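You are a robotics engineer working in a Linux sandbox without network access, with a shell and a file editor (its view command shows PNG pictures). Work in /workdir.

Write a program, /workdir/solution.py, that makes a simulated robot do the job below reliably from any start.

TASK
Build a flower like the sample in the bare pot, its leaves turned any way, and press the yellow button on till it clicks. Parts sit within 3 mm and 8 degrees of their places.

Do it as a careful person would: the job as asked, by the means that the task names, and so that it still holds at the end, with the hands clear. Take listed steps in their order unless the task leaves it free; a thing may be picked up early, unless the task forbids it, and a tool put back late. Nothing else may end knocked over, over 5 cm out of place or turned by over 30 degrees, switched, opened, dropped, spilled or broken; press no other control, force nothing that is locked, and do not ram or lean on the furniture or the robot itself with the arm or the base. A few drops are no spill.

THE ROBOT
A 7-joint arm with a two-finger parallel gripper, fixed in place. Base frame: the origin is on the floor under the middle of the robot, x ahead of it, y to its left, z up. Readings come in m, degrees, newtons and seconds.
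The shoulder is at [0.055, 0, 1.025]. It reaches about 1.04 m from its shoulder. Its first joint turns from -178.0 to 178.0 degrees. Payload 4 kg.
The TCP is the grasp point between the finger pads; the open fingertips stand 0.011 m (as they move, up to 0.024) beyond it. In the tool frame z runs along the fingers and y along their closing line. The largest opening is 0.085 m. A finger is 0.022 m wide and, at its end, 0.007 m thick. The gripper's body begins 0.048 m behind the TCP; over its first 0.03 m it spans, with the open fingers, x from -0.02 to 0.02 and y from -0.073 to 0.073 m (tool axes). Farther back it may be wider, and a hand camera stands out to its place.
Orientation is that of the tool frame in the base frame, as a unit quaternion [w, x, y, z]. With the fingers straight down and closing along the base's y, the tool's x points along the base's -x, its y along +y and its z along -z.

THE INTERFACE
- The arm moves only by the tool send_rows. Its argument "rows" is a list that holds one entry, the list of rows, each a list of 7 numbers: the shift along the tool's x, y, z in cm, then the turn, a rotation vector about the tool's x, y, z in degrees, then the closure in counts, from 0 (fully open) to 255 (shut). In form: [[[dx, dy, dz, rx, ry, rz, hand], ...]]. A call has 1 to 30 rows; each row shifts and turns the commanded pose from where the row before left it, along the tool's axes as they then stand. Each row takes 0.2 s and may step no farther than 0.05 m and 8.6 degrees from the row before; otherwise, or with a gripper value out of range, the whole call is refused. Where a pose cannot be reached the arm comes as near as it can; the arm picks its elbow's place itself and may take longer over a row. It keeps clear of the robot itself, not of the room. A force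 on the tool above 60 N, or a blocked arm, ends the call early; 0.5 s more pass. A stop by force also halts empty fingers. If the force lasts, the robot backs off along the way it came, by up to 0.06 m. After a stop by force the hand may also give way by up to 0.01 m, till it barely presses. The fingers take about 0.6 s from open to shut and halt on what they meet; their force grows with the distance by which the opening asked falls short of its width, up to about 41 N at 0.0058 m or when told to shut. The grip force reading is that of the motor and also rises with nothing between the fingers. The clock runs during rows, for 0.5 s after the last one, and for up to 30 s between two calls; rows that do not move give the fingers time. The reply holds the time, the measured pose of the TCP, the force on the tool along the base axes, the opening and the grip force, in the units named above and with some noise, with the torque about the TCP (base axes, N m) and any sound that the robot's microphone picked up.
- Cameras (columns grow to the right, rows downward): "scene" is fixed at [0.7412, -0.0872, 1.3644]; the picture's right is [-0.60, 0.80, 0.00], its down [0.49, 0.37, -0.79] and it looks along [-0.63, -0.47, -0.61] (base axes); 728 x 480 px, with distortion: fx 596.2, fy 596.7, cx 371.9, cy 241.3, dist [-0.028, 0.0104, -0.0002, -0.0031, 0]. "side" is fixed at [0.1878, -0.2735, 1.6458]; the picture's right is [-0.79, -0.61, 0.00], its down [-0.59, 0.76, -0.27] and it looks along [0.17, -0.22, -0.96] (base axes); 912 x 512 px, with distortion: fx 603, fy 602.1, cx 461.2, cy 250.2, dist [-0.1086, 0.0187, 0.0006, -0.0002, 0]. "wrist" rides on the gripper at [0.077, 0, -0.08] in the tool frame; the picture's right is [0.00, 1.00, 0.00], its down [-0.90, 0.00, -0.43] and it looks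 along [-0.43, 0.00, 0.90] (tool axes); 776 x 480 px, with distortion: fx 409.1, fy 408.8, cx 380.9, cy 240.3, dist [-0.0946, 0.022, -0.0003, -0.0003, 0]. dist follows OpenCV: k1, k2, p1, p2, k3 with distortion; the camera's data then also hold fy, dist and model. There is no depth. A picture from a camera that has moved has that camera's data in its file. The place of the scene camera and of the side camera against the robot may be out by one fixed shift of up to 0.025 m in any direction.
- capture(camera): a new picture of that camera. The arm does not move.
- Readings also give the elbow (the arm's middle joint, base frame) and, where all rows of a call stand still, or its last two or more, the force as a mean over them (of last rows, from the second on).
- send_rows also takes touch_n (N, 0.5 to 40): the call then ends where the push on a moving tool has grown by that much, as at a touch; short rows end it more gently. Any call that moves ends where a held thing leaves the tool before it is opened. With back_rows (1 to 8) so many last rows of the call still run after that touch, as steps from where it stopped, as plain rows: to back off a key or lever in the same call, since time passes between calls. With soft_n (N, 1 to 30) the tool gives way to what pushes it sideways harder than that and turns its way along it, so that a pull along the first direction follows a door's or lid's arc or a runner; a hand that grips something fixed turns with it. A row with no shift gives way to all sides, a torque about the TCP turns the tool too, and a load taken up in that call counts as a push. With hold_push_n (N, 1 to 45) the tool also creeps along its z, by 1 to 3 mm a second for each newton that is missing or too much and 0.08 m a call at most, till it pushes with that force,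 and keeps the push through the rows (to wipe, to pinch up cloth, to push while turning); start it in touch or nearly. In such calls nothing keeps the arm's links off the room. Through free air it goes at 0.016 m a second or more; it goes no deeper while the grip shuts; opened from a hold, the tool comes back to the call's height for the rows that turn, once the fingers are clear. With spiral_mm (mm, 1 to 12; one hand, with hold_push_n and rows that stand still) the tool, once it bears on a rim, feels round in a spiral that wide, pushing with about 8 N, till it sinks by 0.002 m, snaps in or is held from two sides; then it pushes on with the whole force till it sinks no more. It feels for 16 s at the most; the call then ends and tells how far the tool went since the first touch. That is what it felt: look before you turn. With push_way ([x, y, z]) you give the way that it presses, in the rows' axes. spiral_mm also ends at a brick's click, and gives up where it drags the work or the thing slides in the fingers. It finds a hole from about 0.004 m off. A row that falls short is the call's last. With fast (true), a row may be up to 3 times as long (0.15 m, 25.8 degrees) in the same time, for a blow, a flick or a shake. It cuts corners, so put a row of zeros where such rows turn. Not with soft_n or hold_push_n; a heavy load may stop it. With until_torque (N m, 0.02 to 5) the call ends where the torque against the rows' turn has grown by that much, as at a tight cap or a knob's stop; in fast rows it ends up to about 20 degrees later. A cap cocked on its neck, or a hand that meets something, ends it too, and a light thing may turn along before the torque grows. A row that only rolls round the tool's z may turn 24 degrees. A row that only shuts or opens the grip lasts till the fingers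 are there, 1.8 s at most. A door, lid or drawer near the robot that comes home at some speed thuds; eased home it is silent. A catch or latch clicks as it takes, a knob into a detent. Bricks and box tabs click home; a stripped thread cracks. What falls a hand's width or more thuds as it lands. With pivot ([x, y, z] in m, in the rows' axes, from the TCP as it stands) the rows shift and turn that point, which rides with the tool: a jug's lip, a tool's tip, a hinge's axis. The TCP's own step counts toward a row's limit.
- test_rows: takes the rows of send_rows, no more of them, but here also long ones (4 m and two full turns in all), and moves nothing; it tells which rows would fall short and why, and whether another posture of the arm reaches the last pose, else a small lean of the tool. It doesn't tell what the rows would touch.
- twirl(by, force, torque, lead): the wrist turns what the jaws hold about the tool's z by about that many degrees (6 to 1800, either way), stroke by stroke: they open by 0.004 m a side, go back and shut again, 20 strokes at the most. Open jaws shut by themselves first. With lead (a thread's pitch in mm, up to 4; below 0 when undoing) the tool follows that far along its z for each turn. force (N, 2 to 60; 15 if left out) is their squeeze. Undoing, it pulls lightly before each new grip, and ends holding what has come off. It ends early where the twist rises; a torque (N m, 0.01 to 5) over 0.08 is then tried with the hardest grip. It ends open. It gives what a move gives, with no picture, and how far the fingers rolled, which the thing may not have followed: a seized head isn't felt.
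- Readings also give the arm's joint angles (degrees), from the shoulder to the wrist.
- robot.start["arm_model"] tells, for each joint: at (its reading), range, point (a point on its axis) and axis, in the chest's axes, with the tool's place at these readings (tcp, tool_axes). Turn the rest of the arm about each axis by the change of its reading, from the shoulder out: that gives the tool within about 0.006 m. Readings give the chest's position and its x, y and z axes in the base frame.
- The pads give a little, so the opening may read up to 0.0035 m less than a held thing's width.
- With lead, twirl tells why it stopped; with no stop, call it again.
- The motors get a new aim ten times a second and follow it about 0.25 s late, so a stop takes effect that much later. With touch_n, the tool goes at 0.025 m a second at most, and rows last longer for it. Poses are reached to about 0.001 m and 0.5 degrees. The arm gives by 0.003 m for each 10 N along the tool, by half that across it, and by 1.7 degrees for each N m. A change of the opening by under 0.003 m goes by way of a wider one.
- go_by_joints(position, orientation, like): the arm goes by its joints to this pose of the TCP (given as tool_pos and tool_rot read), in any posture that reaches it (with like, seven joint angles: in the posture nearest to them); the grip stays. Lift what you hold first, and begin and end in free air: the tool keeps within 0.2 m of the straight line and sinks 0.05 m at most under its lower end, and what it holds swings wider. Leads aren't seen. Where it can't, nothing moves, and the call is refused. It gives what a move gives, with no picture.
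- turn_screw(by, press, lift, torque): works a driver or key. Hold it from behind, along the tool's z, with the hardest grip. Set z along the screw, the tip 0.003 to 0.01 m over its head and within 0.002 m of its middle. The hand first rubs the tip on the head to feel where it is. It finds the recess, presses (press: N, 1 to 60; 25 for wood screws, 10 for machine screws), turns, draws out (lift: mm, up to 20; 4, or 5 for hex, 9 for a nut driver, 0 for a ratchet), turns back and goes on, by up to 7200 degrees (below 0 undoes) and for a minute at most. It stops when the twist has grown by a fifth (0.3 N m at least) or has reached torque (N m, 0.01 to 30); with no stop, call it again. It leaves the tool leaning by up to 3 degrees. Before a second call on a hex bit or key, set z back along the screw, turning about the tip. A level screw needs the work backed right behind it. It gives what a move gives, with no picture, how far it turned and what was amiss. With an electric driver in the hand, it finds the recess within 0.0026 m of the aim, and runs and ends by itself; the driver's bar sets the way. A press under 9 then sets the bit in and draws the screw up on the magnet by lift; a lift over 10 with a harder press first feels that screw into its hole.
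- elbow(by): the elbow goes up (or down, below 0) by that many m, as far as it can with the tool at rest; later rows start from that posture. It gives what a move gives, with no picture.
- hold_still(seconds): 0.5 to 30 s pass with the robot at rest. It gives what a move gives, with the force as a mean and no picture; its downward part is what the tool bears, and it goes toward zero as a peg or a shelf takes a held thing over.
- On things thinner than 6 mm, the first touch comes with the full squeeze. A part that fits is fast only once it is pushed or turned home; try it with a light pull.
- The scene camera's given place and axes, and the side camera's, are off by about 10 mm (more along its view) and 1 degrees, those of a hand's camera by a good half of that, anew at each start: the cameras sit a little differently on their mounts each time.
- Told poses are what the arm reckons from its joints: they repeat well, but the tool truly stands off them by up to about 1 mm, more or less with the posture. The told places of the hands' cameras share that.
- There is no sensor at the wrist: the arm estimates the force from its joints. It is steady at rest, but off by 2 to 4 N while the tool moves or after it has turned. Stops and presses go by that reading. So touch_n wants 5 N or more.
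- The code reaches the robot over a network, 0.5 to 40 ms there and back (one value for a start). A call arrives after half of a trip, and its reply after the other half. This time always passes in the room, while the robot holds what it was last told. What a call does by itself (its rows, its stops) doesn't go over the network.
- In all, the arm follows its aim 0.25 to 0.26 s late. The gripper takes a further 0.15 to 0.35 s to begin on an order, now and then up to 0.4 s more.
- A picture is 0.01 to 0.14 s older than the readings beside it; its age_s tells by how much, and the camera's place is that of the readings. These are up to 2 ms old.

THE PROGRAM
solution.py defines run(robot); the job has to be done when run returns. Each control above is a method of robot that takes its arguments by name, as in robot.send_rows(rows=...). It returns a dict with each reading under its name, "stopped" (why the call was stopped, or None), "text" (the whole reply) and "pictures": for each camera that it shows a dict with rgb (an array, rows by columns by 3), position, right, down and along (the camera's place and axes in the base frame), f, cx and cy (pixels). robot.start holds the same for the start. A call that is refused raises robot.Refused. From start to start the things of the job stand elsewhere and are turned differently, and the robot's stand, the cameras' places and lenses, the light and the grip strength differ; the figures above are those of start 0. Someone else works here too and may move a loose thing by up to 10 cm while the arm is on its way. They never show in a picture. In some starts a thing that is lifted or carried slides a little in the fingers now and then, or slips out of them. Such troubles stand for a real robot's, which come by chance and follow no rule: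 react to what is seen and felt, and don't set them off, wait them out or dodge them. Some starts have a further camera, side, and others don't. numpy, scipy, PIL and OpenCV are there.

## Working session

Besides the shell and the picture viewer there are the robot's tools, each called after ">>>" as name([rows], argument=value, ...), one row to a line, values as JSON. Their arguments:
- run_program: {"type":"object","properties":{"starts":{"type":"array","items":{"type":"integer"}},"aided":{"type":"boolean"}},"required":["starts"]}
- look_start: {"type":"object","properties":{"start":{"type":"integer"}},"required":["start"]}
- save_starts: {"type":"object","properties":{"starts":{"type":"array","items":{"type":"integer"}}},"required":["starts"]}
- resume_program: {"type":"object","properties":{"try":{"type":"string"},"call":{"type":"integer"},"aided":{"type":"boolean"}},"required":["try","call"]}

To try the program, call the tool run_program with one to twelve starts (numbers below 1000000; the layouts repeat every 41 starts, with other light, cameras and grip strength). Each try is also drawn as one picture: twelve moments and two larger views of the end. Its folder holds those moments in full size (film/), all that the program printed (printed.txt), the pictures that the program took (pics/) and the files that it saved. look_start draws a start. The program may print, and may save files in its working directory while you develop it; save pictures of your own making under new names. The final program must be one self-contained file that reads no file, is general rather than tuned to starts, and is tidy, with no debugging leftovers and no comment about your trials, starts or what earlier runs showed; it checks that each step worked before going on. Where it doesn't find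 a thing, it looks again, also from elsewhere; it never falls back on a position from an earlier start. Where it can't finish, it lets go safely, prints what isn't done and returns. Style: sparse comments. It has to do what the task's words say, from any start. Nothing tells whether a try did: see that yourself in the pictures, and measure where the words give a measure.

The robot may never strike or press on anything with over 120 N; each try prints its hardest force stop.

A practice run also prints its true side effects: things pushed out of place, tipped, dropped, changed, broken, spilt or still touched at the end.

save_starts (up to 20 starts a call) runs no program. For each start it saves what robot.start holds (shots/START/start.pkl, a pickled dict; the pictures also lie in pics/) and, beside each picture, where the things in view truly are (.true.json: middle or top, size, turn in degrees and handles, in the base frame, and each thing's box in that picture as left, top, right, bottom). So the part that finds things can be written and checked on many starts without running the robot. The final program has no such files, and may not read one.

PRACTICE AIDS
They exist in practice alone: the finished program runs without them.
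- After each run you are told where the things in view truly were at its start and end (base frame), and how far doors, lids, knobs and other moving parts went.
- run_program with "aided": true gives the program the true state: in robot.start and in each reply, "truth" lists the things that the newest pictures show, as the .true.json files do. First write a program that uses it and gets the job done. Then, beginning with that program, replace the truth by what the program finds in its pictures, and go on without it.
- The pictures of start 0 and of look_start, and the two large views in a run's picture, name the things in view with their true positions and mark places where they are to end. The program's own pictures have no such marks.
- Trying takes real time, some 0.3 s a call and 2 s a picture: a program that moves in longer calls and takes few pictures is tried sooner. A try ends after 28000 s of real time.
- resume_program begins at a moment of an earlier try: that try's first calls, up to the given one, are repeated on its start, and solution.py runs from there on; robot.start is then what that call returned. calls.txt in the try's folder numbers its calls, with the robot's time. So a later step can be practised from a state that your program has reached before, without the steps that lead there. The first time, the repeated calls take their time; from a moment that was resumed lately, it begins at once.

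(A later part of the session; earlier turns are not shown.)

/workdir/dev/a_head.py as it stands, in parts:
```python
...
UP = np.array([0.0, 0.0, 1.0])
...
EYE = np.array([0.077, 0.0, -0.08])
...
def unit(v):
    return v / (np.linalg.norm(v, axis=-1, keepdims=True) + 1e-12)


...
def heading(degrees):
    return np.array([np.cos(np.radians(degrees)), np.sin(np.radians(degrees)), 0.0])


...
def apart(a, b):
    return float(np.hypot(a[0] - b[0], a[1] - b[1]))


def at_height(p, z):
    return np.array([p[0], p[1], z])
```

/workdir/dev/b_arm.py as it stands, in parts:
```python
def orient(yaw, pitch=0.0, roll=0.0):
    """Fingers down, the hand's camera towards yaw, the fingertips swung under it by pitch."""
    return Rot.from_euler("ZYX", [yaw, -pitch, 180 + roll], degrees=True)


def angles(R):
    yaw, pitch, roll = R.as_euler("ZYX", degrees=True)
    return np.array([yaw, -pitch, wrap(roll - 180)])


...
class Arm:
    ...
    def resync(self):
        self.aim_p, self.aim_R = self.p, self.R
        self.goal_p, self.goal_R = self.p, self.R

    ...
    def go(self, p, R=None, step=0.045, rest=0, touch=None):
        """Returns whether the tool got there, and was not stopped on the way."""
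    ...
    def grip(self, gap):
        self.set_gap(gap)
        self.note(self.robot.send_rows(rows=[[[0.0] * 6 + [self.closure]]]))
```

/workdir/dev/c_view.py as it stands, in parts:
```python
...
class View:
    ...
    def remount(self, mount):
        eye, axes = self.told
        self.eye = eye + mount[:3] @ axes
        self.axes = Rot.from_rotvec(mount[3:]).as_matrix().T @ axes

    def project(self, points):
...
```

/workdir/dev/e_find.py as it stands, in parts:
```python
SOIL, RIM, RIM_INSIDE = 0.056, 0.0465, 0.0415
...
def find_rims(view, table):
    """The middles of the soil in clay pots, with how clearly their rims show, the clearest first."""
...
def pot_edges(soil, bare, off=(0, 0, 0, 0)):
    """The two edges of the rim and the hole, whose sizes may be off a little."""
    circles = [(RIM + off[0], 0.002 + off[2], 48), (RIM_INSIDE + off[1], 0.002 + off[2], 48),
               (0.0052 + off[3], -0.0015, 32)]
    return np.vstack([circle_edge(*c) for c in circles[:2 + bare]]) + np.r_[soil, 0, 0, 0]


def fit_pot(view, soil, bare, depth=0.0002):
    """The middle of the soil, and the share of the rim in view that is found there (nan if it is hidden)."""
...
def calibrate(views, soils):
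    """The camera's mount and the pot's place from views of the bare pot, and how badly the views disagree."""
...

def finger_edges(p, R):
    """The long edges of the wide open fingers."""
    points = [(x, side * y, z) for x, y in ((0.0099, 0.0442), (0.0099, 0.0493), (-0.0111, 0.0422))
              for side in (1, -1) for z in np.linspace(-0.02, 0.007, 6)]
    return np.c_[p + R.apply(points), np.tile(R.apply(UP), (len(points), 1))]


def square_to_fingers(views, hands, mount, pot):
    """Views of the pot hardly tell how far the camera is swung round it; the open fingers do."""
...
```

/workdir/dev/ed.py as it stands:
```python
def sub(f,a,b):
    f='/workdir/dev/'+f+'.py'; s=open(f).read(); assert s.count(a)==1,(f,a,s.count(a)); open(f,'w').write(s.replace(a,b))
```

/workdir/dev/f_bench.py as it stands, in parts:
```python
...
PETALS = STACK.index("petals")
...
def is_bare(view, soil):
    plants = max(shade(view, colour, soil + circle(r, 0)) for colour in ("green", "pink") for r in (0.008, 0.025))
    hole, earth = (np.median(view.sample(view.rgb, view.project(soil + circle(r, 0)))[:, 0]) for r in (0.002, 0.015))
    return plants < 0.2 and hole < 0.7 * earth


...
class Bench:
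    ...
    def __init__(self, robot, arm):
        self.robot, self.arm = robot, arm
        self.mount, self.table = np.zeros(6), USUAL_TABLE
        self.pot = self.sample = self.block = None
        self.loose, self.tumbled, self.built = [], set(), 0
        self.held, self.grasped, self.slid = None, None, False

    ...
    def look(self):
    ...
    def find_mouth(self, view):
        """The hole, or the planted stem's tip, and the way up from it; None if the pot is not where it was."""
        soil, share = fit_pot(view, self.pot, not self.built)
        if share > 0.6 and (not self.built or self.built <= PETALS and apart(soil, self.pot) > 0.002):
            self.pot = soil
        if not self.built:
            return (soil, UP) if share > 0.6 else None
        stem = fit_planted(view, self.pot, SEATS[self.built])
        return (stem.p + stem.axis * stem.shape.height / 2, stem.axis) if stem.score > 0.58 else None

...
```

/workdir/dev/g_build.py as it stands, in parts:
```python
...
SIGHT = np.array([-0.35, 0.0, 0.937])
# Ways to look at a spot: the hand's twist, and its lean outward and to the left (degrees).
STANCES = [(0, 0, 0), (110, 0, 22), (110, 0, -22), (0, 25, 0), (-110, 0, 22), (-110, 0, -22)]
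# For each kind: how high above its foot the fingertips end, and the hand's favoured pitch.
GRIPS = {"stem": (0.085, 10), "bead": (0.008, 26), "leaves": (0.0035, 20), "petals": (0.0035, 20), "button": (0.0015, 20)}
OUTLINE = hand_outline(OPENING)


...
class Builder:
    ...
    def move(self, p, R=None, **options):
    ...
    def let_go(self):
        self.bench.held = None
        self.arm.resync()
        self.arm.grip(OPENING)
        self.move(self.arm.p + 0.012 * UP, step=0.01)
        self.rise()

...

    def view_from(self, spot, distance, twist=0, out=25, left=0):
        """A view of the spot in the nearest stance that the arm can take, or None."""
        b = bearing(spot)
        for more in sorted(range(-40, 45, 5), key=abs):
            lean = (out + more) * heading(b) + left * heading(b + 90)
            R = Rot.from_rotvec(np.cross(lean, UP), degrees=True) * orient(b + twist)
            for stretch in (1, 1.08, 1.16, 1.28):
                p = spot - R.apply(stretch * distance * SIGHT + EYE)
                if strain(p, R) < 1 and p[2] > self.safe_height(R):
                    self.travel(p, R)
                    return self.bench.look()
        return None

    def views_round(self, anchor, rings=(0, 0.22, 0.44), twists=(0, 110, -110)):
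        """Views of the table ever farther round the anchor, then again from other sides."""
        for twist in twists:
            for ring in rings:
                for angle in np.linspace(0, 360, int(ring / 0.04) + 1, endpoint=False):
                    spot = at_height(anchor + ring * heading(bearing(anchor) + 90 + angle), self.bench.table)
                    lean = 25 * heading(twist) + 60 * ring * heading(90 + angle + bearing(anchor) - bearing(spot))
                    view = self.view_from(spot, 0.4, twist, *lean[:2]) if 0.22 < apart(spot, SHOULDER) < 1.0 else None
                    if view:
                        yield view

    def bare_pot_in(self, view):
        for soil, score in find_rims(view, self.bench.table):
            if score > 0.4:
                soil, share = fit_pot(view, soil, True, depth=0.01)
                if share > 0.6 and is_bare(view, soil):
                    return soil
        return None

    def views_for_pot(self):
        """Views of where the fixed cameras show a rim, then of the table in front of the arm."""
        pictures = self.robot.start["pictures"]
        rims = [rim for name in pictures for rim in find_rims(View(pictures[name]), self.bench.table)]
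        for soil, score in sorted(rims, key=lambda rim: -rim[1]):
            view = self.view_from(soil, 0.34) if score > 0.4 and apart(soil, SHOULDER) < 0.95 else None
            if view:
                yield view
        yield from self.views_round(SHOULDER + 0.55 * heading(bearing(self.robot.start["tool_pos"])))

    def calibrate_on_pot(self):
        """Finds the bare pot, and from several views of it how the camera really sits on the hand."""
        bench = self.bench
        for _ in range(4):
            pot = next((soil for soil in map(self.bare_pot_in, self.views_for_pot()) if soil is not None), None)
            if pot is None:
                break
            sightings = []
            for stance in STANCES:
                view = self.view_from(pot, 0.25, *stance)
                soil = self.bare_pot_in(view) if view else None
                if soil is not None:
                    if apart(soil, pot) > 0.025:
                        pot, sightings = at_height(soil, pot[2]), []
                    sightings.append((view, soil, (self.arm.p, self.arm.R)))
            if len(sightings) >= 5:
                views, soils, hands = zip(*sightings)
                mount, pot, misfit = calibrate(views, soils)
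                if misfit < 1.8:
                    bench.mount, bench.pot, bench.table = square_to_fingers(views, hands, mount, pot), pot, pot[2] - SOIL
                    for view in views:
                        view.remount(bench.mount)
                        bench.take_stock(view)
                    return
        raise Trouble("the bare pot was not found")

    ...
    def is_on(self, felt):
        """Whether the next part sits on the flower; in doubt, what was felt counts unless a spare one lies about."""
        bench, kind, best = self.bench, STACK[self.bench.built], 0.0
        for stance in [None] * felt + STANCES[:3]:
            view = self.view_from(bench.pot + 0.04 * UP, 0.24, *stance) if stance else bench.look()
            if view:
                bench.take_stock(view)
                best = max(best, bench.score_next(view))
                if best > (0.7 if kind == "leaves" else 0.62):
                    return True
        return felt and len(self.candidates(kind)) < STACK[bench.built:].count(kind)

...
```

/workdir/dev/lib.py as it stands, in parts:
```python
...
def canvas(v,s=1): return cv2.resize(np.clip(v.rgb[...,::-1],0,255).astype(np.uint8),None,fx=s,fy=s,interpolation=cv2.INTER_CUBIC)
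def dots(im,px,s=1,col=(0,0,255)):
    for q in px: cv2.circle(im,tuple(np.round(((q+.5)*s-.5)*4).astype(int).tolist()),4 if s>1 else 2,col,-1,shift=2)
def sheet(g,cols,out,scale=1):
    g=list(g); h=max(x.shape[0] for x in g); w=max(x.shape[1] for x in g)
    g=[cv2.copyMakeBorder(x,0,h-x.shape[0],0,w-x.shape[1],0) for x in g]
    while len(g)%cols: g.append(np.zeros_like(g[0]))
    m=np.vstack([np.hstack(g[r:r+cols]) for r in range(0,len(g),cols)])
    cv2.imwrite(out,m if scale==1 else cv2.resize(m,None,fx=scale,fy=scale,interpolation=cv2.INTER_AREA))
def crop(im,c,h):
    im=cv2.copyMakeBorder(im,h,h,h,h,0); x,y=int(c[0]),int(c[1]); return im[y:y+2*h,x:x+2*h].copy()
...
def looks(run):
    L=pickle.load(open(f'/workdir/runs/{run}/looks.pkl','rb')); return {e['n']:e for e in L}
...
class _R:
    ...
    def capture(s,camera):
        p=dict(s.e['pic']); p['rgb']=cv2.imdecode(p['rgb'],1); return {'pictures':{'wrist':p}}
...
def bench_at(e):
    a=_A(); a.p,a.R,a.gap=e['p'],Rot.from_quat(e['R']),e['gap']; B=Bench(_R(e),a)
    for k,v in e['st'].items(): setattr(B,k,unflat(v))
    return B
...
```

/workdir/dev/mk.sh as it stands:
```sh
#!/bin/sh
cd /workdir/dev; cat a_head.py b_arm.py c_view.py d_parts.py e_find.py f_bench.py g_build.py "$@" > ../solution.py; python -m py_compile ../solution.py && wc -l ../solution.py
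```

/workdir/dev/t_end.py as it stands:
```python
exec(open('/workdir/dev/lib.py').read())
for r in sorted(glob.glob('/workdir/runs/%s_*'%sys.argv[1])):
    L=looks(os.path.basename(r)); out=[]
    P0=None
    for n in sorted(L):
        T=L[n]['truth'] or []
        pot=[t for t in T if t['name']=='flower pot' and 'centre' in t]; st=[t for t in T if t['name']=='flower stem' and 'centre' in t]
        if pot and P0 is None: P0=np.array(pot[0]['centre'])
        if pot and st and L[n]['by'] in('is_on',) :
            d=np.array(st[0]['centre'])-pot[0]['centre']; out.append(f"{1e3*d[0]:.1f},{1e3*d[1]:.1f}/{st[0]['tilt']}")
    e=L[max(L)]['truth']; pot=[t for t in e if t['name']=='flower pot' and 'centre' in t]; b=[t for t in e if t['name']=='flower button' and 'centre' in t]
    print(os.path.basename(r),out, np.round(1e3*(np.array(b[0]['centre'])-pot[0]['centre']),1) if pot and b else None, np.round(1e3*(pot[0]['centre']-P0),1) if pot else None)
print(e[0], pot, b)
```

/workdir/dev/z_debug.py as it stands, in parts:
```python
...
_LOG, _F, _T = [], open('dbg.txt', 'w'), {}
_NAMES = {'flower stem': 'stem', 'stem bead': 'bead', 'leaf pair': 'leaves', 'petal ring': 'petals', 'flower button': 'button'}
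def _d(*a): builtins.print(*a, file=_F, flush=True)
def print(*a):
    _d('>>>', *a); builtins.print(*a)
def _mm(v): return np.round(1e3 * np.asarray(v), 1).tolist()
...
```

```bash
cd /workdir && grep -vE "held|confirm" runs/017_start2/dbg.txt | cut -c1-160; echo; grep -B3 -A12 "== petals" runs/017_start0/dbg.txt | cut -c1-160 | head -24; grep -h -E "misfit" runs/017_*/dbg.txt | tr '\n' ' '
```

```text
  misfit 0.94 5
[15] cal [-2.4, -1.1, -9.6] [ 0.24 -0.01  0.04] [641.1, 155.6, 815.5] err [0.1, 1.6, -0.5] tilt 0
[27] survey [('button', 1.01), ('bead', 0.89), ('petals', 0.99), ('leaves', 0.99), ('bead', 0.91), ('leaves', 0.97), ('stem', 0.94)] [0.72365861 0.04462137 0.81
[31] == stem grasp [30. 10.  0.] r 0.53
  [32] lower off [-0.4, 0.6, -0.4] F [0.5, -0.1, 0.1]
  [33] shut 0.0099 39.0
  [39] mouth None
  [46] mouth ([0.0, 0.0, 0.0], 'err [-0.2, 1.7, -0.6] tilt 0')
  [49] hover off [0.2, -0.3, 0.0]
  [50] lower off [0.9, -0.1, 2.0] F [-1.1, -0.6, 2.2]
  [54] score_next stem 1.06
[60] == bead grasp [-36.  10.   0.] r 0.37
  [61] lower off [-0.0, -0.5, -0.4] F [0.3, -0.3, 0.1]
  [62] shut 0.022 38.9
  [68] mouth ([-1.0, 0.5, 100.0], 'err [-0.2, 1.7, -0.6] tilt 0')
  [71] hover off [0.1, -0.3, -0.0]
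  [72] lower off [-0.0, 0.3, -0.0] F [0.5, -1.1, -0.3]
  [76] score_next bead 0.71
[80] == leaves grasp [106.  -0.   0.] r 0.33
  [81] lower off [-0.2, 0.2, -0.4] F [1.5, 0.3, 0.8]
  [82] shut 0.0209 38.8
  [88] mouth ([0.5, 0.7, 99.9], 'err [-1.2, 1.9, -0.5] tilt 0')
  [91] hover off [0.3, -0.1, 0.3]
   [92] send_rows stopped in row 5: the force on the tool changed by None [0.6447, 0.1566, 0.9404] [0.7, 0.2, 0.2] 0.0209
   [93] send_rows stopped in row 3: the force on the tool changed by None [0.6448, 0.157, 0.9405] [-0.2, -0.7, 1.1] 0.0209
  [93] lower off [1.4, 1.1, 71.0] F [-0.2, -0.7, 1.1]
  [99] mouth ([0.0, 0.3, 100.0], 'err [-1.2, 1.9, -0.5] tilt 0')
  [102] hover off [-0.3, -0.7, 0.7]
   [103] send_rows stopped in row 7: the force on the tool changed by None [0.6436, 0.1554, 0.9324] [-0.5, -1.0, 0.7] 0.0209
   [104] send_rows stopped in row 3: the force on the tool changed by None [0.6439, 0.1559, 0.9324] [0.1, 0.1, 0.9] 0.0209
  [104] lower off [0.8, 0.7, 62.9] F [0.1, 0.1, 0.9]
  [110] mouth ([0.2, 0.9, 100.0], 'err [-1.2, 1.9, -0.5] tilt 0')
  [113] hover off [-0.4, 0.7, -0.2]
   [114] send_rows stopped in row 5: the force on the tool changed by None [0.6452, 0.1562, 0.9322] [-0.3, -0.1, 2.6] 0.0209
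   [115] send_rows stopped in row 3: the force on the tool changed by None [0.6456, 0.1563, 0.9323] [0.2, 0.3, 0.7] 0.0209
  [115] lower off [0.8, 1.1, 62.8] F [0.2, 0.3, 0.7]
  [121] mouth ([1.5, 1.2, 99.9], 'err [-1.2, 1.9, -0.5] tilt 0')
  [124] hover off [-0.0, 0.0, 0.3]
  [125] lower off [0.3, -0.9, -0.7] F [1.0, -0.3, 0.0]
  [129] score_next leaves 0.78
[133] == bead grasp [47. 38.  0.] r 0.75
  [134] lower off [-0.1, 0.3, -0.4] F [-0.9, 0.2, 0.2]
  [135] shut 0.022 39.3
  [141] mouth ([2.4, 1.2, 99.9], 'err [1.1, 1.6, -0.5] tilt 0')
  [144] hover off [0.4, 0.6, 0.5]
   [145] send_rows stopped in row 6: the force on the tool changed by None [0.6378, 0.1493, 0.9408] [-1.7, 1.0, -1.4] 0.022
  [146] lower off [0.4, 0.4, 1.8] F [-0.4, 0.0, 4.7]
  [150] score_next bead 0.92
[154] == leaves grasp [66. 20.  0.] r 0.42
  [155] lower off [0.1, -1.2, 0.6] F [0.5, -0.7, 3.1]
  [156] shut 0.022 39.0
  [162] mouth ([1.2, 1.3, 100.0], 'err [1.1, 1.6, -0.5] tilt 0')
  [165] hover off [0.2, -0.0, -0.3]
  [166] lower off [-0.0, 1.0, -0.8] F [0.2, 2.1, 0.0]
  [170] score_next leaves 0.76
[174] == petals grasp [-11.  20.   0.] r 0.63
  [175] lower off [0.7, -0.1, 0.7] F [0.7, 0.0, 0.4]
  [176] shut 0.0275 38.3
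  [182] mouth ([2.2, 3.9, 99.8], 'err [1.1, 1.6, -0.5] tilt 0')
  [185] hover off [0.7, -0.3, 0.1]
  [186] lower off [0.3, 0.5, 0.0] F [0.9, -0.3, -0.6]
  [190] score_next petals 0.90
[194] == button grasp [-32.  20.   0.] r 0.56
  [195] lower off [-0.2, -0.2, 0.3] F [-0.9, 0.4, -0.1]
  [196] shut 0.0261 38.7
  [202] mouth ([2.7, 1.7, 99.9], 'err [1.1, 1.6, -0.5] tilt 0')
  [205] hover off [-0.0, -0.2, 0.1]
   [206] send_rows None snap [0.6417, 0.1554, 0.935] [-1.2, 0.0, 3.2] 0.0261
  [206] lower off [-0.0, -0.3, 2.5] F [-1.2, 0.0, 3.2]
  [211] score_next button 0.78
>>> The flower is built and the button clicked.
cpu 53 calls 212

  [117] score_next leaves 0.84
  [119] confirm petals 0.97 at [258.0, -707.8, 766.8] moved 4.6  err [0.0, -0.8, 0.8] tilt 0
  [121] confirm petals 0.84 at [258.3, -706.9, 766.7] moved 0.9  err [0.3, 0.1, 0.7] tilt 0
[121] == petals grasp [-74.  20.   0.] r 0.73
  [122] lower off [-0.1, -0.4, -0.2] F [0.4, 0.6, -0.4]
  [123] shut 0.0 32.9
>>> Trying again: the fingers did not close on the petals.
  [128] confirm petals None
  [130] confirm petals 0.98 at [268.4, -774.2, 766.8] moved 1.0  err [0.4, -1.2, 0.8] tilt 0
  [132] confirm petals 0.85 at [268.9, -773.2, 766.7] moved 1.1  err [0.9, -0.2, 0.7] tilt 0
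[132] == petals grasp [-75.  32.   0.] r 0.79
  [133] lower off [0.2, -0.8, 0.5] F [-0.8, -0.3, 1.6]
  [134] shut 0.0279 40.8
  [138] held 0.79 foot [-10.7, -0.2, 30.2] pitch 32.4  err [0.3, -0.1, -0.2] tilt 1
  [140] held 0.78 foot [-11.6, -0.0, 30.5] pitch 32.0  err [0.2, 0.6, -0.4] tilt 0
  [140] mouth ([1.4, 0.8, 100.0], 'err [0.7, -0.7, 0.4] tilt 0')
  [143] held 0.78 foot [-10.7, -0.3, 30.0] pitch 32.4  err [0.5, 0.0, 0.8] tilt 0
  [143] hover off [1.0, 0.2, 0.1]
  [144] lower off [0.4, 0.3, 1.0] F [-1.3, -0.1, 0.7]
  [148] score_next petals 0.91
  [150] confirm button 0.90 at [339.8, -457.0, 769.4] moved 1.6  err [-0.2, -1.0, 0.4] tilt 0
  [152] confirm button 0.92 at [339.7, -456.5, 769.4] moved 0.5  err [-0.3, -0.5, 0.4] tilt 0
[152] == button grasp [-18.  26.   0.] r 0.53
  misfit 0.61 6   misfit 0.71 6   misfit 0.64 6   misfit 0.94 5   misfit 0.61 6   misfit 0.64 6   misfit 0.7 6   misfit 1.68 6   misfit 1.28 6   misfit 0.5 6   misfit 0.7 6   misfit 1.43 6 
```

```bash
cd /workdir && tail -12 runs/017_start2/calls.txt | cut -c1-260; grep -E "\[20[0-9]\]" runs/017_start2/dbg.txt | cut -c1-150; python dev/t_end.py 017 | cut -c1-170 | head -12; python - <<'E'
exec(open('/workdir/dev/lib.py').read())
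L=looks('017_start2')
for n in sorted(L)[-7:]:
    print(n,L[n]['by'],np.round(L[n]['p'],4),np.round(angles(Rot.from_quat(L[n]['R']))),[(t['name'][-5:],t['centre'],t['tilt']) for t in L[n]['truth'] if t['name'] in('flower stem','petal ring','flower button','flower pot')])
E
```

```text
201 256.8 s send_rows
202 256.8 s capture
203 258.0 s send_rows
204 259.0 s send_rows
205 259.0 s capture
206 260.4 s send_rows
207 261.8 s send_rows
208 262.9 s send_rows
209 263.8 s send_rows
210 264.5 s send_rows
211 264.6 s capture
212 266.6 s send_rows
  [200] held 0.90 foot [-6.9, -0.4, 27.3] pitch 20.1  err [0.1, 0.5, -0.9] tilt 0
  [202] held 0.87 foot [-6.8, -0.7, 27.3] pitch 20.1  err [-0.1, 0.5, -1.0] tilt 0
  [202] mouth ([2.7, 1.7, 99.9], 'err [1.1, 1.6, -0.5] tilt 0')
  [205] held 0.70 foot [-7.1, -0.5, 27.3] pitch 20.1  err [-0.5, 0.9, -0.5] tilt 0
  [205] hover off [-0.0, -0.2, 0.1]
   [206] send_rows None snap [0.6417, 0.1554, 0.935] [-1.2, 0.0, 3.2] 0.0261
  [206] lower off [-0.0, -0.3, 2.5] F [-1.2, 0.0, 3.2]
017_start0 ['1.0,0.0/0', '1.0,0.0/0', '1.0,0.0/0', '1.0,0.0/0', '1.0,0.0/0', '1.0,0.0/1', '1.0,0.0/0'] [  1.   0. 129.] [0. 0. 0.]
017_start12 ['-1.0,-1.0/0', '-1.0,-1.0/0', '-1.0,0.0/0', '-1.0,-1.0/0', '0.0,0.0/1', '0.0,0.0/1', '0.0,0.0/0'] [  0.   0. 129.] [0. 0. 0.]
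017_start18 ['0.0,0.0/0', '0.0,0.0/0', '0.0,0.0/0', '0.0,0.0/0', '0.0,0.0/0', '0.0,1.0/1', '0.0,0.0/0'] [  0.   0. 129.] [0. 0. 0.]
017_start2 ['0.0,1.0/0', '0.0,1.0/0', '1.0,1.0/1', '2.0,1.0/1', '2.0,1.0/2', '2.0,2.0/2', '1.0,1.0/1'] [  3.   2. 129.] [0. 0. 0.]
017_start20 ['0.0,0.0/0', '0.0,0.0/1', '0.0,0.0/0', '0.0,0.0/0', '0.0,0.0/1', '0.0,0.0/0', '1.0,0.0/0'] [  1.   0. 129.] [0. 0. 0.]
017_start21 ['-1.0,0.0/0', '-1.0,0.0/0', '-1.0,0.0/0', '0.0,0.0/0', '0.0,0.0/0', '0.0,0.0/0', '0.0,0.0/0'] [  0.   0. 129.] [0. 0. 0.]
017_start22 ['1.0,0.0/0', '1.0,0.0/0', '0.0,0.0/1', '0.0,0.0/0', '0.0,0.0/0', '0.0,0.0/0', '1.0,0.0/0'] [  1.   0. 129.] [0. 0. 0.]
017_start23 ['0.0,0.0/0', '0.0,0.0/0', '0.0,0.0/0', '0.0,0.0/0', '0.0,0.0/0', '0.0,0.0/0', '1.0,0.0/0'] [  1.  -1. 129.] [0. 0. 0.]
017_start24 ['0.0,0.0/0', '0.0,1.0/1', '0.0,1.0/1', '0.0,1.0/1', '1.0,1.0/1', '1.0,1.0/2', '0.0,1.0/1'] [  1.   2. 129.] [0. 0. 0.]
017_start25 ['-1.0,0.0/0', '-1.0,0.0/0', '-1.0,0.0/0', '-1.0,0.0/0', '0.0,0.0/0', '-1.0,0.0/0', '-1.0,0.0/0'] [ -1.   0. 129.] [0. 0. 0.]
017_start26 ['1.0,0.0/0', '0.0,0.0/0', '1.0,1.0/1', '0.0,1.0/1', '1.0,-1.0/1', '1.0,0.0/0', '0.0,0.0/0'] [  1.   0. 129.] [0. 0. 0.]
017_start27 ['0.0,0.0/0', '0.0,0.0/0', '1.0,0.0/1', '1.0,0.0/1', '1.0,0.0/1', '1.0,0.0/1', '1.0,0.0/0'] [  1.   0. 129.] [0. 0. 0.]
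190 is_on [0.6422 0.1571 0.972 ] [15. 21.  0.] [('r pot', [0.641, 0.154, 0.788], 0), (' stem', [0.643, 0.156, 0.851], 2), (' ring', [0.645, 0.157, 0.9], 0), ('utton', [0.614, -0.026, 0.769], 0)]
192 confirm [ 0.6121 -0.0206  0.9724] [-32.  20.  -0.] [('r pot', [0.641, 0.154, 0.788], 0), (' stem', [0.643, 0.156, 0.851], 2), (' ring', [0.645, 0.157, 0.9], 0), ('utton', [0.614, -0.026, 0.769], 0)]
194 confirm [ 0.6112 -0.0241  0.8228] [-32.  20.  -0.] [('r pot', [0.641, 0.154, 0.788], 0), (' stem', [0.643, 0.156, 0.851], 2), (' ring', [0.645, 0.157, 0.9], 0), ('utton', [0.614, -0.026, 0.769], 0)]
200 aim [0.6014 0.1453 0.9721] [14. 20. -0.] [('r pot', [0.641, 0.154, 0.788], 0), (' stem', [0.643, 0.156, 0.851], 2), (' ring', [0.645, 0.157, 0.9], 0), ('utton', [0.604, 0.146, 0.954], 0)]
202 aim [0.6312 0.1201 0.956 ] [15. 20. -0.] [('r pot', [0.641, 0.154, 0.788], 0), (' stem', [0.643, 0.156, 0.851], 2), (' ring', [0.645, 0.157, 0.9], 0), ('utton', [0.634, 0.121, 0.938], 0)]
205 hover [0.642  0.1557 0.9486] [15. 20.  0.] [('r pot', [0.641, 0.154, 0.788], 0), (' stem', [0.643, 0.156, 0.851], 2), (' ring', [0.645, 0.157, 0.9], 0), ('utton', [0.645, 0.156, 0.93], 0)]
211 is_on [0.6392 0.1551 0.9693] [14. 20. -0.] [('r pot', [0.641, 0.154, 0.788], 0), (' stem', [0.642, 0.155, 0.851], 1), (' ring', [0.644, 0.156, 0.9], 0), ('utton', [0.644, 0.156, 0.917], 1)]
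```

```bash
cd /workdir && grep -h -B4 -A4 "slipped" runs/01[4-7]_*/dbg.txt | cut -c1-220; grep -l -i "left the tool\|slipped" runs/*/printed.txt runs/*/dbg.txt 2>/dev/null; grep -h "SLID" runs/017_*/dbg.txt | cut -c1-120
```

```text
  [121] confirm petals 1.05 at [384.0, -479.5, 766.2] moved 1.3  err [0.0, 0.5, 0.2] tilt 0
  [123] confirm petals 0.93 at [383.6, -479.8, 766.1] moved 0.6  err [-0.4, 0.2, 0.1] tilt 0
[123] == petals grasp [-56.  10.   0.] r 0.58
  [124] lower off [0.0, -0.3, 0.2] F [-0.7, -2.3, 1.5]
>>> Trying again: the petals slipped out of the fingers.
  [134] confirm petals 1.05 at [383.7, -480.4, 766.3] moved 0.6  err [-0.3, 0.6, 0.3] tilt 0
  [136] confirm petals 0.93 at [383.5, -480.9, 766.2] moved 0.5  err [-0.5, 0.1, 0.2] tilt 0
[136] == petals grasp [-56.  10.   0.] r 0.58
  [137] lower off [-0.1, 0.4, 0.4] F [-1.0, 0.9, 0.5]
   [140] send_rows stopped in row 4: the held thing left the tool; the commanded pose is now the measured one None [-0.6, 0.7, 0.8] 0.0
>>> Trying again: the petals slipped out of the fingers.
  [147] confirm petals 1.05 at [381.9, -480.2, 766.3] moved 0.6  err [-0.1, 0.8, 0.3] tilt 0
  [149] confirm petals 0.93 at [381.8, -480.5, 766.2] moved 0.3  err [-0.2, 0.5, 0.2] tilt 0
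[149] == petals grasp [-56.  10.   0.] r 0.58
  [150] lower off [-0.0, 0.4, 0.2] F [0.0, -0.5, 1.0]
--
  [122] confirm petals 0.81 at [377.6, -724.3, 766.7] moved 0.7  err [-0.4, -0.3, 0.7] tilt 0
[122] == petals grasp [-66.  26.   0.] r 0.79
  [123] lower off [-0.5, 0.5, 0.3] F [1.0, -4.1, -0.5]
  [124] shut 0.0272 20.5
>>> Trying again: the petals slipped out of the fingers.
  [133] confirm petals 1.03 at [377.7, -725.6, 766.9] moved 0.9  err [-1.3, -0.6, 0.9] tilt 0
  [135] confirm petals 0.72 at [378.6, -725.0, 766.7] moved 1.0  err [-0.4, 0.0, 0.7] tilt 0
[135] == petals grasp [-66.  26.   0.] r 0.79
  [136] lower off [-0.3, -0.5, 0.1] F [1.0, 1.8, 0.6]
runs/008_start6/printed.txt
runs/013_start46/printed.txt
runs/013_start51/printed.txt
runs/014_start9/printed.txt
runs/017_start24/printed.txt
runs/013_start46/dbg.txt
runs/013_start51/dbg.txt
runs/014_start9/dbg.txt
runs/017_start24/dbg.txt
  [87] held 0.75 foot [-9.7, 0.2, 30.6] pitch 19.0 SLID err [-0.6, 0.2, -1.1] tilt 1
  [92] held 0.71 foot [-9.9, 0.3, 28.5] pitch 18.0 SLID err [-0.4, 0.5, -1.9] tilt 1
  [86] held 0.93 foot [-3.4, -0.7, 29.0] pitch 0.1 SLID err [-3.5, 0.5, -4.4] tilt 0
  [160] held 0.94 foot [-10.1, -0.5, 34.5] pitch 19.7 SLID err [-0.7, 0.7, -4.3] tilt 0
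  [180] held 0.89 foot [-11.2, -0.5, 34.4] pitch 20.7 SLID err [-0.9, 0.6, -5.2] tilt 0
  [67] held 0.93 foot [-6.3, 0.1, 25.1] pitch 10.5 SLID err [-0.1, -0.4, -1.4] tilt 1
  [114] held 0.85 foot [-0.2, 0.1, 23.2] pitch 0.7 SLID err [-1.3, 0.4, -0.0] tilt 0
  [68] held 0.92 foot [-6.3, -0.2, 32.7] pitch 10.4 SLID err [-0.3, 0.6, -1.7] tilt 1
  [110] held 0.89 foot [-6.7, -0.1, 28.9] pitch 10.3 SLID err [-0.3, 1.3, -3.3] tilt 1
  [67] held 0.90 foot [-7.5, -0.4, 25.7] pitch 11.0 SLID err [0.6, -0.1, -0.3] tilt 0
```

```bash
cd /workdir && grep -E "held" runs/017_start2/dbg.txt | cut -c1-100 | awk 'NR%2==0' | head -16; grep -h " cal " runs/01[67]_start2/dbg.txt; cat > /tmp/v.py <<'E'
exec(open('/workdir/dev/lib.py').read())
L=looks('017_start2'); G=[]; ns=sorted(L); m=L[ns[10]]['st']['mount']; pot=L[ns[9]]['st']['pot']
for n in ns[1:7]:
    B=bench_at(L[n]); B.mount=np.zeros(6); v=B.look(); s=Builder.bare_pot_in(type('x',(),{'bench':B}),v)
    im=canvas(v,2)
    if s is not None: dots(im,v.project(pot_edges(s,True)[:,:3]),2,(255,255,0))
    print(n,s, fit_pot(v,pot,True,.01))
    G.append(crop(im,v.project(pot)*2,210))
sheet(G,3,'/workdir/view/a.png')
E
python /tmp/v.py
```

```text
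  [39] held 1.07 foot [-18.4, -0.5, 108.8] pitch 10.0  err [0.1, 0.9, -1.1] tilt 0
  [44] held 1.02 foot [-18.4, -0.5, 108.8] pitch 10.0  err [0.2, 1.3, -0.7] tilt 0
  [49] held 1.09 foot [-18.3, -0.5, 108.8] pitch 9.9  err [-0.1, 1.5, -0.6] tilt 0
  [68] held 0.73 foot [-5.0, -0.7, 33.2] pitch 10.2  err [-0.1, 1.4, -1.2] tilt 0
  [86] held 0.93 foot [-3.4, -0.7, 29.0] pitch 0.1 SLID err [-3.5, 0.5, -4.4] tilt 0
  [91] held 0.93 foot [-3.2, -0.7, 29.0] pitch 0.2  err [-3.2, 0.8, -4.7] tilt 0
  [99] held 0.92 foot [-3.5, -0.5, 29.0] pitch 0.2  err [-3.1, 0.4, -4.4] tilt 0
  [108] held 0.93 foot [-3.4, -0.1, 29.1] pitch 0.2  err [-3.1, 1.0, -4.3] tilt 0
  [113] held 0.92 foot [-3.7, -0.6, 28.8] pitch 0.3  err [-4.0, 0.6, -5.0] tilt 0
  [121] held 0.91 foot [-3.5, -0.5, 29.0] pitch 0.4  err [-3.0, 1.0, -4.5] tilt 0
  [139] held 0.84 foot [-12.6, -0.8, 33.6] pitch 37.9  err [0.5, 1.2, -0.1] tilt 1
  [144] held 0.74 foot [-12.6, -0.9, 33.6] pitch 38.1  err [-0.3, 1.9, -0.9] tilt 0
  [162] held 0.91 foot [-9.7, -0.8, 34.6] pitch 19.7  err [-1.5, 0.9, -4.3] tilt 0
  [180] held 0.89 foot [-11.2, -0.5, 34.4] pitch 20.7 SLID err [-0.9, 0.6, -5.2] tilt 0
  [185] held 0.90 foot [-11.3, -0.5, 34.4] pitch 20.8  err [-1.2, 0.9, -5.0] tilt 0
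  [202] held 0.87 foot [-6.8, -0.7, 27.3] pitch 20.1  err [-0.1, 0.5, -1.0] tilt 0
[57] cal [-6.8, -1.6, -12.8] [ 0.08  0.8  -0.46] [640.9, 155.6, 816.2] err [-0.1, 1.6, 0.2] tilt 0
[15] cal [-2.4, -1.1, -9.6] [ 0.24 -0.01  0.04] [641.1, 155.6, 815.5] err [0.1, 1.6, -0.5] tilt 0
5 None (array([0.63441387, 0.15091743, 0.80412109]), 0.7818998694419861)
7 [0.64630249 0.15511123 0.80401001] (array([0.64629082, 0.15510877, 0.8040233 ]), 0.8949296474456787)
9 [0.64818905 0.14800002 0.80817972] (array([0.64818496, 0.14799078, 0.80817056]), 0.8568758964538574)
11 [0.63930591 0.15284879 0.80352969] (array([0.63932394, 0.15287353, 0.80349072]), 0.843066394329071)
13 [0.63863767 0.16535711 0.81007599] (array([0.63864519, 0.16530294, 0.81013005]), 0.9375)
15 [0.6401151  0.15816914 0.80329884] (array([0.6401312 , 0.15811426, 0.8033462 ]), 0.8931766152381897)
```

View /workdir/view/a.png

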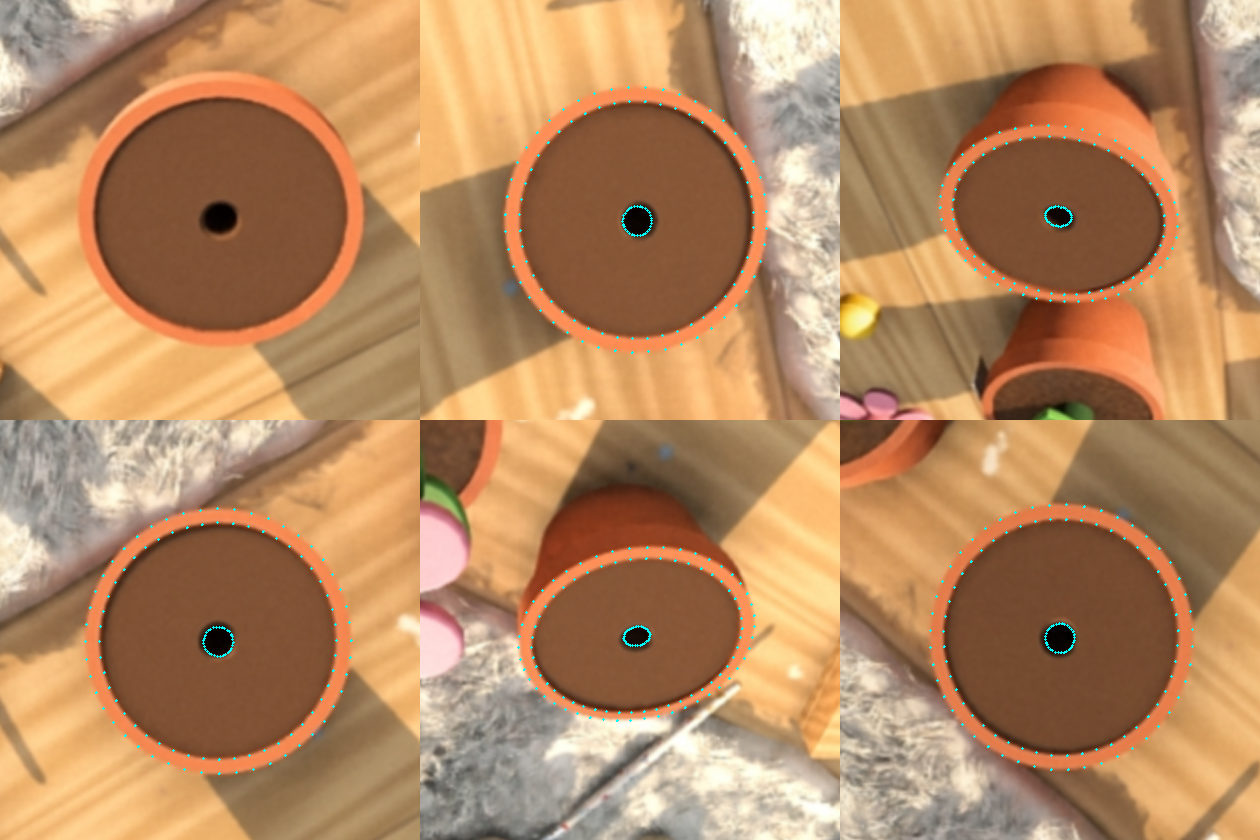

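```bash
cd /workdir && cat > dev/t_design.py <<'E'
exec(open('/workdir/dev/lib.py').read())
AX=np.array([[0,1,0],[-.9,0,-.436],[-.436,0,.9]]); rng=np.random.default_rng(0)
def views(D):
    out=[]
    for tw,o,l,dist,right,up in D:
        lean=o*heading(0)+l*heading(90); R=Rot.from_rotvec(np.cross(lean,UP),degrees=True)*orient(tw)
        s=unit(SIGHT+right*AX[0]-up*AX[1]); p=-R.apply(dist*s+EYE); out.append((p,R,(tw,o,l)))
    return out
def trial(V,post):
    # linear solve of the rough stage
    J=[];W=[];b=[]; G={}; sc=rng.normal()*.012; A=rng.normal(size=(3,3))*.002
    for p,R,g in V:
        if g not in G: G[g]=rng.normal(size=3)*post,rng.normal(size=3)*post/.5
        ax=R.apply(AX); s=ax@(-(p+R.apply(EYE))); u=unit(s)
        e=ax@(G[g][0]+A@p+np.cross(G[g][1],-p))+rng.normal(size=3)*.0001+u*rng.normal()*.0006+s*sc
        j=np.c_[-np.eye(3),np.cross(np.eye(3),s).T*-1,ax,-s]; P=np.eye(3)-np.outer(u,u)
        J+= [P@j/.0002,[u@j/.0006]]; b+=[P@e/.0002,[u@e/.0006]]
    J.append(np.diag([1/.006]*3+[100]*3+[0]*3+[50])); b.append(np.r_[rng.normal(size=6),0,0,0,0])
    x=np.linalg.lstsq(np.vstack(J),np.concatenate(b),rcond=None)[0]
    f=AX@(np.array([0,0,.02])-EYE); e=x[:3]+np.cross(x[3:6],f); u=unit(f)
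    return np.r_[1e3*e[0],1e3*e@np.cross(u,[1,0,0]),1e3*e@u,np.degrees(x[3:6]),1e3*x[6:9]]
S=[s for s in STANCES]
designs={'now':[s+(.25,0,0) for s in S],
 'spread6':[S[0]+(.25,0,0),S[1]+(.27,.55,0),S[2]+(.25,0,0),S[3]+(.27,-.55,0),S[4]+(.25,0,0),S[5]+(.27,0,.25)],
 'plus2':[s+(.25,0,0) for s in S]+[S[3]+(.28,.55,0),S[3]+(.28,-.55,0)],
 'plus3':[s+(.25,0,0) for s in S]+[S[3]+(.28,.55,0),S[3]+(.28,-.55,0),S[3]+(.36,0,.2)],
 'far':[s+(.25,0,0) for s in S]+[S[3]+(.36,0,0)],
 'plus3b':[s+(.25,0,0) for s in S]+[S[3]+(.28,.55,.15),S[3]+(.28,-.55,.15),S[3]+(.36,0,-.1)],
 'tri':[S[0]+(.25,0,0),S[2]+(.25,0,0),S[4]+(.25,0,0),S[1]+(.25,0,0),S[5]+(.25,0,0),S[3]+(.28,.55,.2),S[3]+(.28,-.55,.2),S[3]+(.22,0,-.15)],
}
np.set_printoptions(precision=2,suppress=True)
for k,D in designs.items():
    V=views(D); print(k.ljust(8),np.std([trial(V,.0003) for _ in range(400)],0))
E
python dev/t_design.py
```

```text
now      [1.22 1.44 2.92 0.55 0.51 0.58 0.33 0.32 0.55]
spread6  [0.56 0.92 1.08 0.47 0.2  0.15 0.34 0.33 0.57]
plus2    [0.44 1.04 0.87 0.5  0.18 0.12 0.3  0.32 0.55]
plus3    [0.39 0.4  0.65 0.17 0.17 0.12 0.34 0.34 0.56]
far      [0.6  0.68 1.61 0.18 0.21 0.56 0.32 0.35 0.55]
plus3b   [0.4  0.38 0.57 0.15 0.16 0.12 0.31 0.32 0.57]
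tri      [0.37 0.73 0.85 0.38 0.16 0.11 0.32 0.32 0.55]
```

```bash
cd /workdir && python - <<'E'
exec(open('dev/ed.py').read())
s=open('dev/e_find.py').read(); k=s.index('\n\ndef finger_edges'); open('dev/x_fingers.py','w').write(s[k:]); open('dev/e_find.py','w').write(s[:k])
sub('g_build','''STANCES = [(0, 0, 0), (110, 0, 22), (110, 0, -22), (0, 25, 0), (-110, 0, 22), (-110, 0, -22)]
''','''STANCES = [(0, 0, 0), (110, 0, 22), (110, 0, -22), (0, 25, 0), (-110, 0, 22), (-110, 0, -22)]
# Where the pot is to lie from the camera (tool axes, m) in each view that measures the camera's mount.
SIGHTINGS = [(0.25 * SIGHT, stance) for stance in STANCES]
SIGHTINGS[4:4] = [(np.array(sight), STANCES[3]) for sight in ((-0.05, 0.13, 0.24), (-0.16, 0, 0.32), (-0.05, -0.13, 0.24))]
''')
sub('g_build','''    def view_from(self, spot, distance, twist=0, out=25, left=0):''','''    def view_from(self, spot, sight, twist=0, out=25, left=0):''')
sub('g_build','''R.apply(stretch * distance * SIGHT + EYE)''','''R.apply(stretch * sight + EYE)''')
sub('g_build','''self.view_from(spot, 0.4, twist''','''self.view_from(spot, 0.4 * SIGHT, twist''')
sub('g_build','''self.view_from(soil, 0.34)''','''self.view_from(soil, 0.34 * SIGHT)''')
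sub('g_build','''0.04 * UP, 0.24, *stance)''','''0.04 * UP, 0.24 * SIGHT, *stance)''')
sub('g_build','''        for soil, score in find_rims(view, self.bench.table):
            if score > 0.4:
                soil, share = fit_pot(view, soil, True, depth=0.01)
                if share > 0.6 and is_bare(view, soil):
                    return soil
        return None
''','''        for level in self.bench.table + np.array([0, -0.012, 0.012]):
            for soil, score in find_rims(view, level):
                if score > 0.4:
                    soil, share = fit_pot(view, soil, True, depth=0.01)
                    if share > 0.6 and is_bare(view, soil):
                        return soil
        return None
''')
sub('g_build','''            sightings = []
            for stance in STANCES:
                view = self.view_from(pot, 0.25, *stance)
''','''            views, soils = [], []
            for sight, stance in SIGHTINGS:
                view = self.view_from(pot, sight, *stance)
''')
sub('g_build','''                        pot, sightings = at_height(soil, pot[2]), []
                    sightings.append((view, soil, (self.arm.p, self.arm.R)))
            if len(sightings) >= 5:
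                views, soils, hands = zip(*sightings)
                mount, pot, misfit = calibrate(views, soils)
                if misfit < 1.8:
                    bench.mount, bench.pot, bench.table = square_to_fingers(views, hands, mount, pot), pot, pot[2] - SOIL
                    for view in views:
                        view.remount(bench.mount)
''','''                        pot, views, soils = at_height(soil, pot[2]), [], []
                    views.append(view)
                    soils.append(soil)
            if len(views) >= len(SIGHTINGS) - 2:
                mount, pot, misfit = calibrate(views, soils)
                if misfit < 3:
                    bench.mount, bench.pot, bench.hole, bench.table = mount, pot, pot, pot[2] - SOIL
                    for view in views:
                        view.remount(mount)
''')
sub('g_build','''        self.arm.resync()
        self.move(at_height(p, self.arm.p[2]), R, step=0.001, rest=1, touch=10)''','''        self.move(at_height(self.arm.goal_p, self.arm.p[2]), touch=10)
        self.move(at_height(p, self.arm.goal_p[2]), R, step=0.001, rest=2, touch=10)''')
sub('f_bench','''        self.pot = self.sample = self.block = None''','''        self.pot = self.hole = self.sample = self.block = None''')
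sub('f_bench','''        if share > 0.6 and (not self.built or self.built <= PETALS and apart(soil, self.pot) > 0.002):
            self.pot = soil
''','''        if share > 0.6 and self.built <= PETALS:
            self.pot = soil
        # A partly hidden rim tells less than the bare hole did, so only a clear change is believed.
        if not self.built and apart(self.pot, self.hole) > 0.0015 or apart(self.pot, self.hole) > 0.004:
            self.hole = self.pot
        self.pot = self.hole
''')
sub('f_bench','''            return (soil, UP) if share > 0.6 else None''','''            return (soil, UP) if share > 0.6 else None''')
E
cat > dev/z_drop.py <<'E'

import random
_rnd = random.Random(str(time.time()))
_done = set(); _move = Builder.move
def _mv(s, p, R=None, **o):
    b = s.bench
    if b.held and b.built not in _done and traceback.extract_stack()[-2].name == 'pick':
        _done.add(b.built)
        if _rnd.random() < _DROP.get(b.held.kind, 0):
            h = _rnd.choice(_HEIGHTS[b.held.kind == 'stem']); s.arm.go(s.arm.goal_p + h * UP, step=.02)
            s.arm.grip(s.arm.gap + .006); s.arm.grip(0)
            _d('DROP', b.held.kind, h); _T['drop'] = b.held.kind, s.arm.p
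            p = s.arm.goal_p + .01 * UP
    return _move(s, p, R, **o)
Builder.move = _mv
_rec = Builder.recover
def _r(s):
    _rec(s)
    if _T.get('drop'):
        kind, p = _T.pop('drop'); s.robot.capture(camera='scene')
        _d('LANDED', [(t['name'], _mm(t['centre'] - p * [1, 1, 0]), t.get('tilt')) for t in _T['truth'] if _NAMES.get(t['name']) == kind and 'centre' in t])
Builder.recover = _r
_DROP = dict(stem=.25, bead=.6, leaves=.5, petals=.6, button=1); _HEIGHTS = (.015, .03, .06, .12), (.03, .05, .1)
E
dev/mk.sh z_debug.py z_drop.py
```

```text
1383 ../solution.py
```

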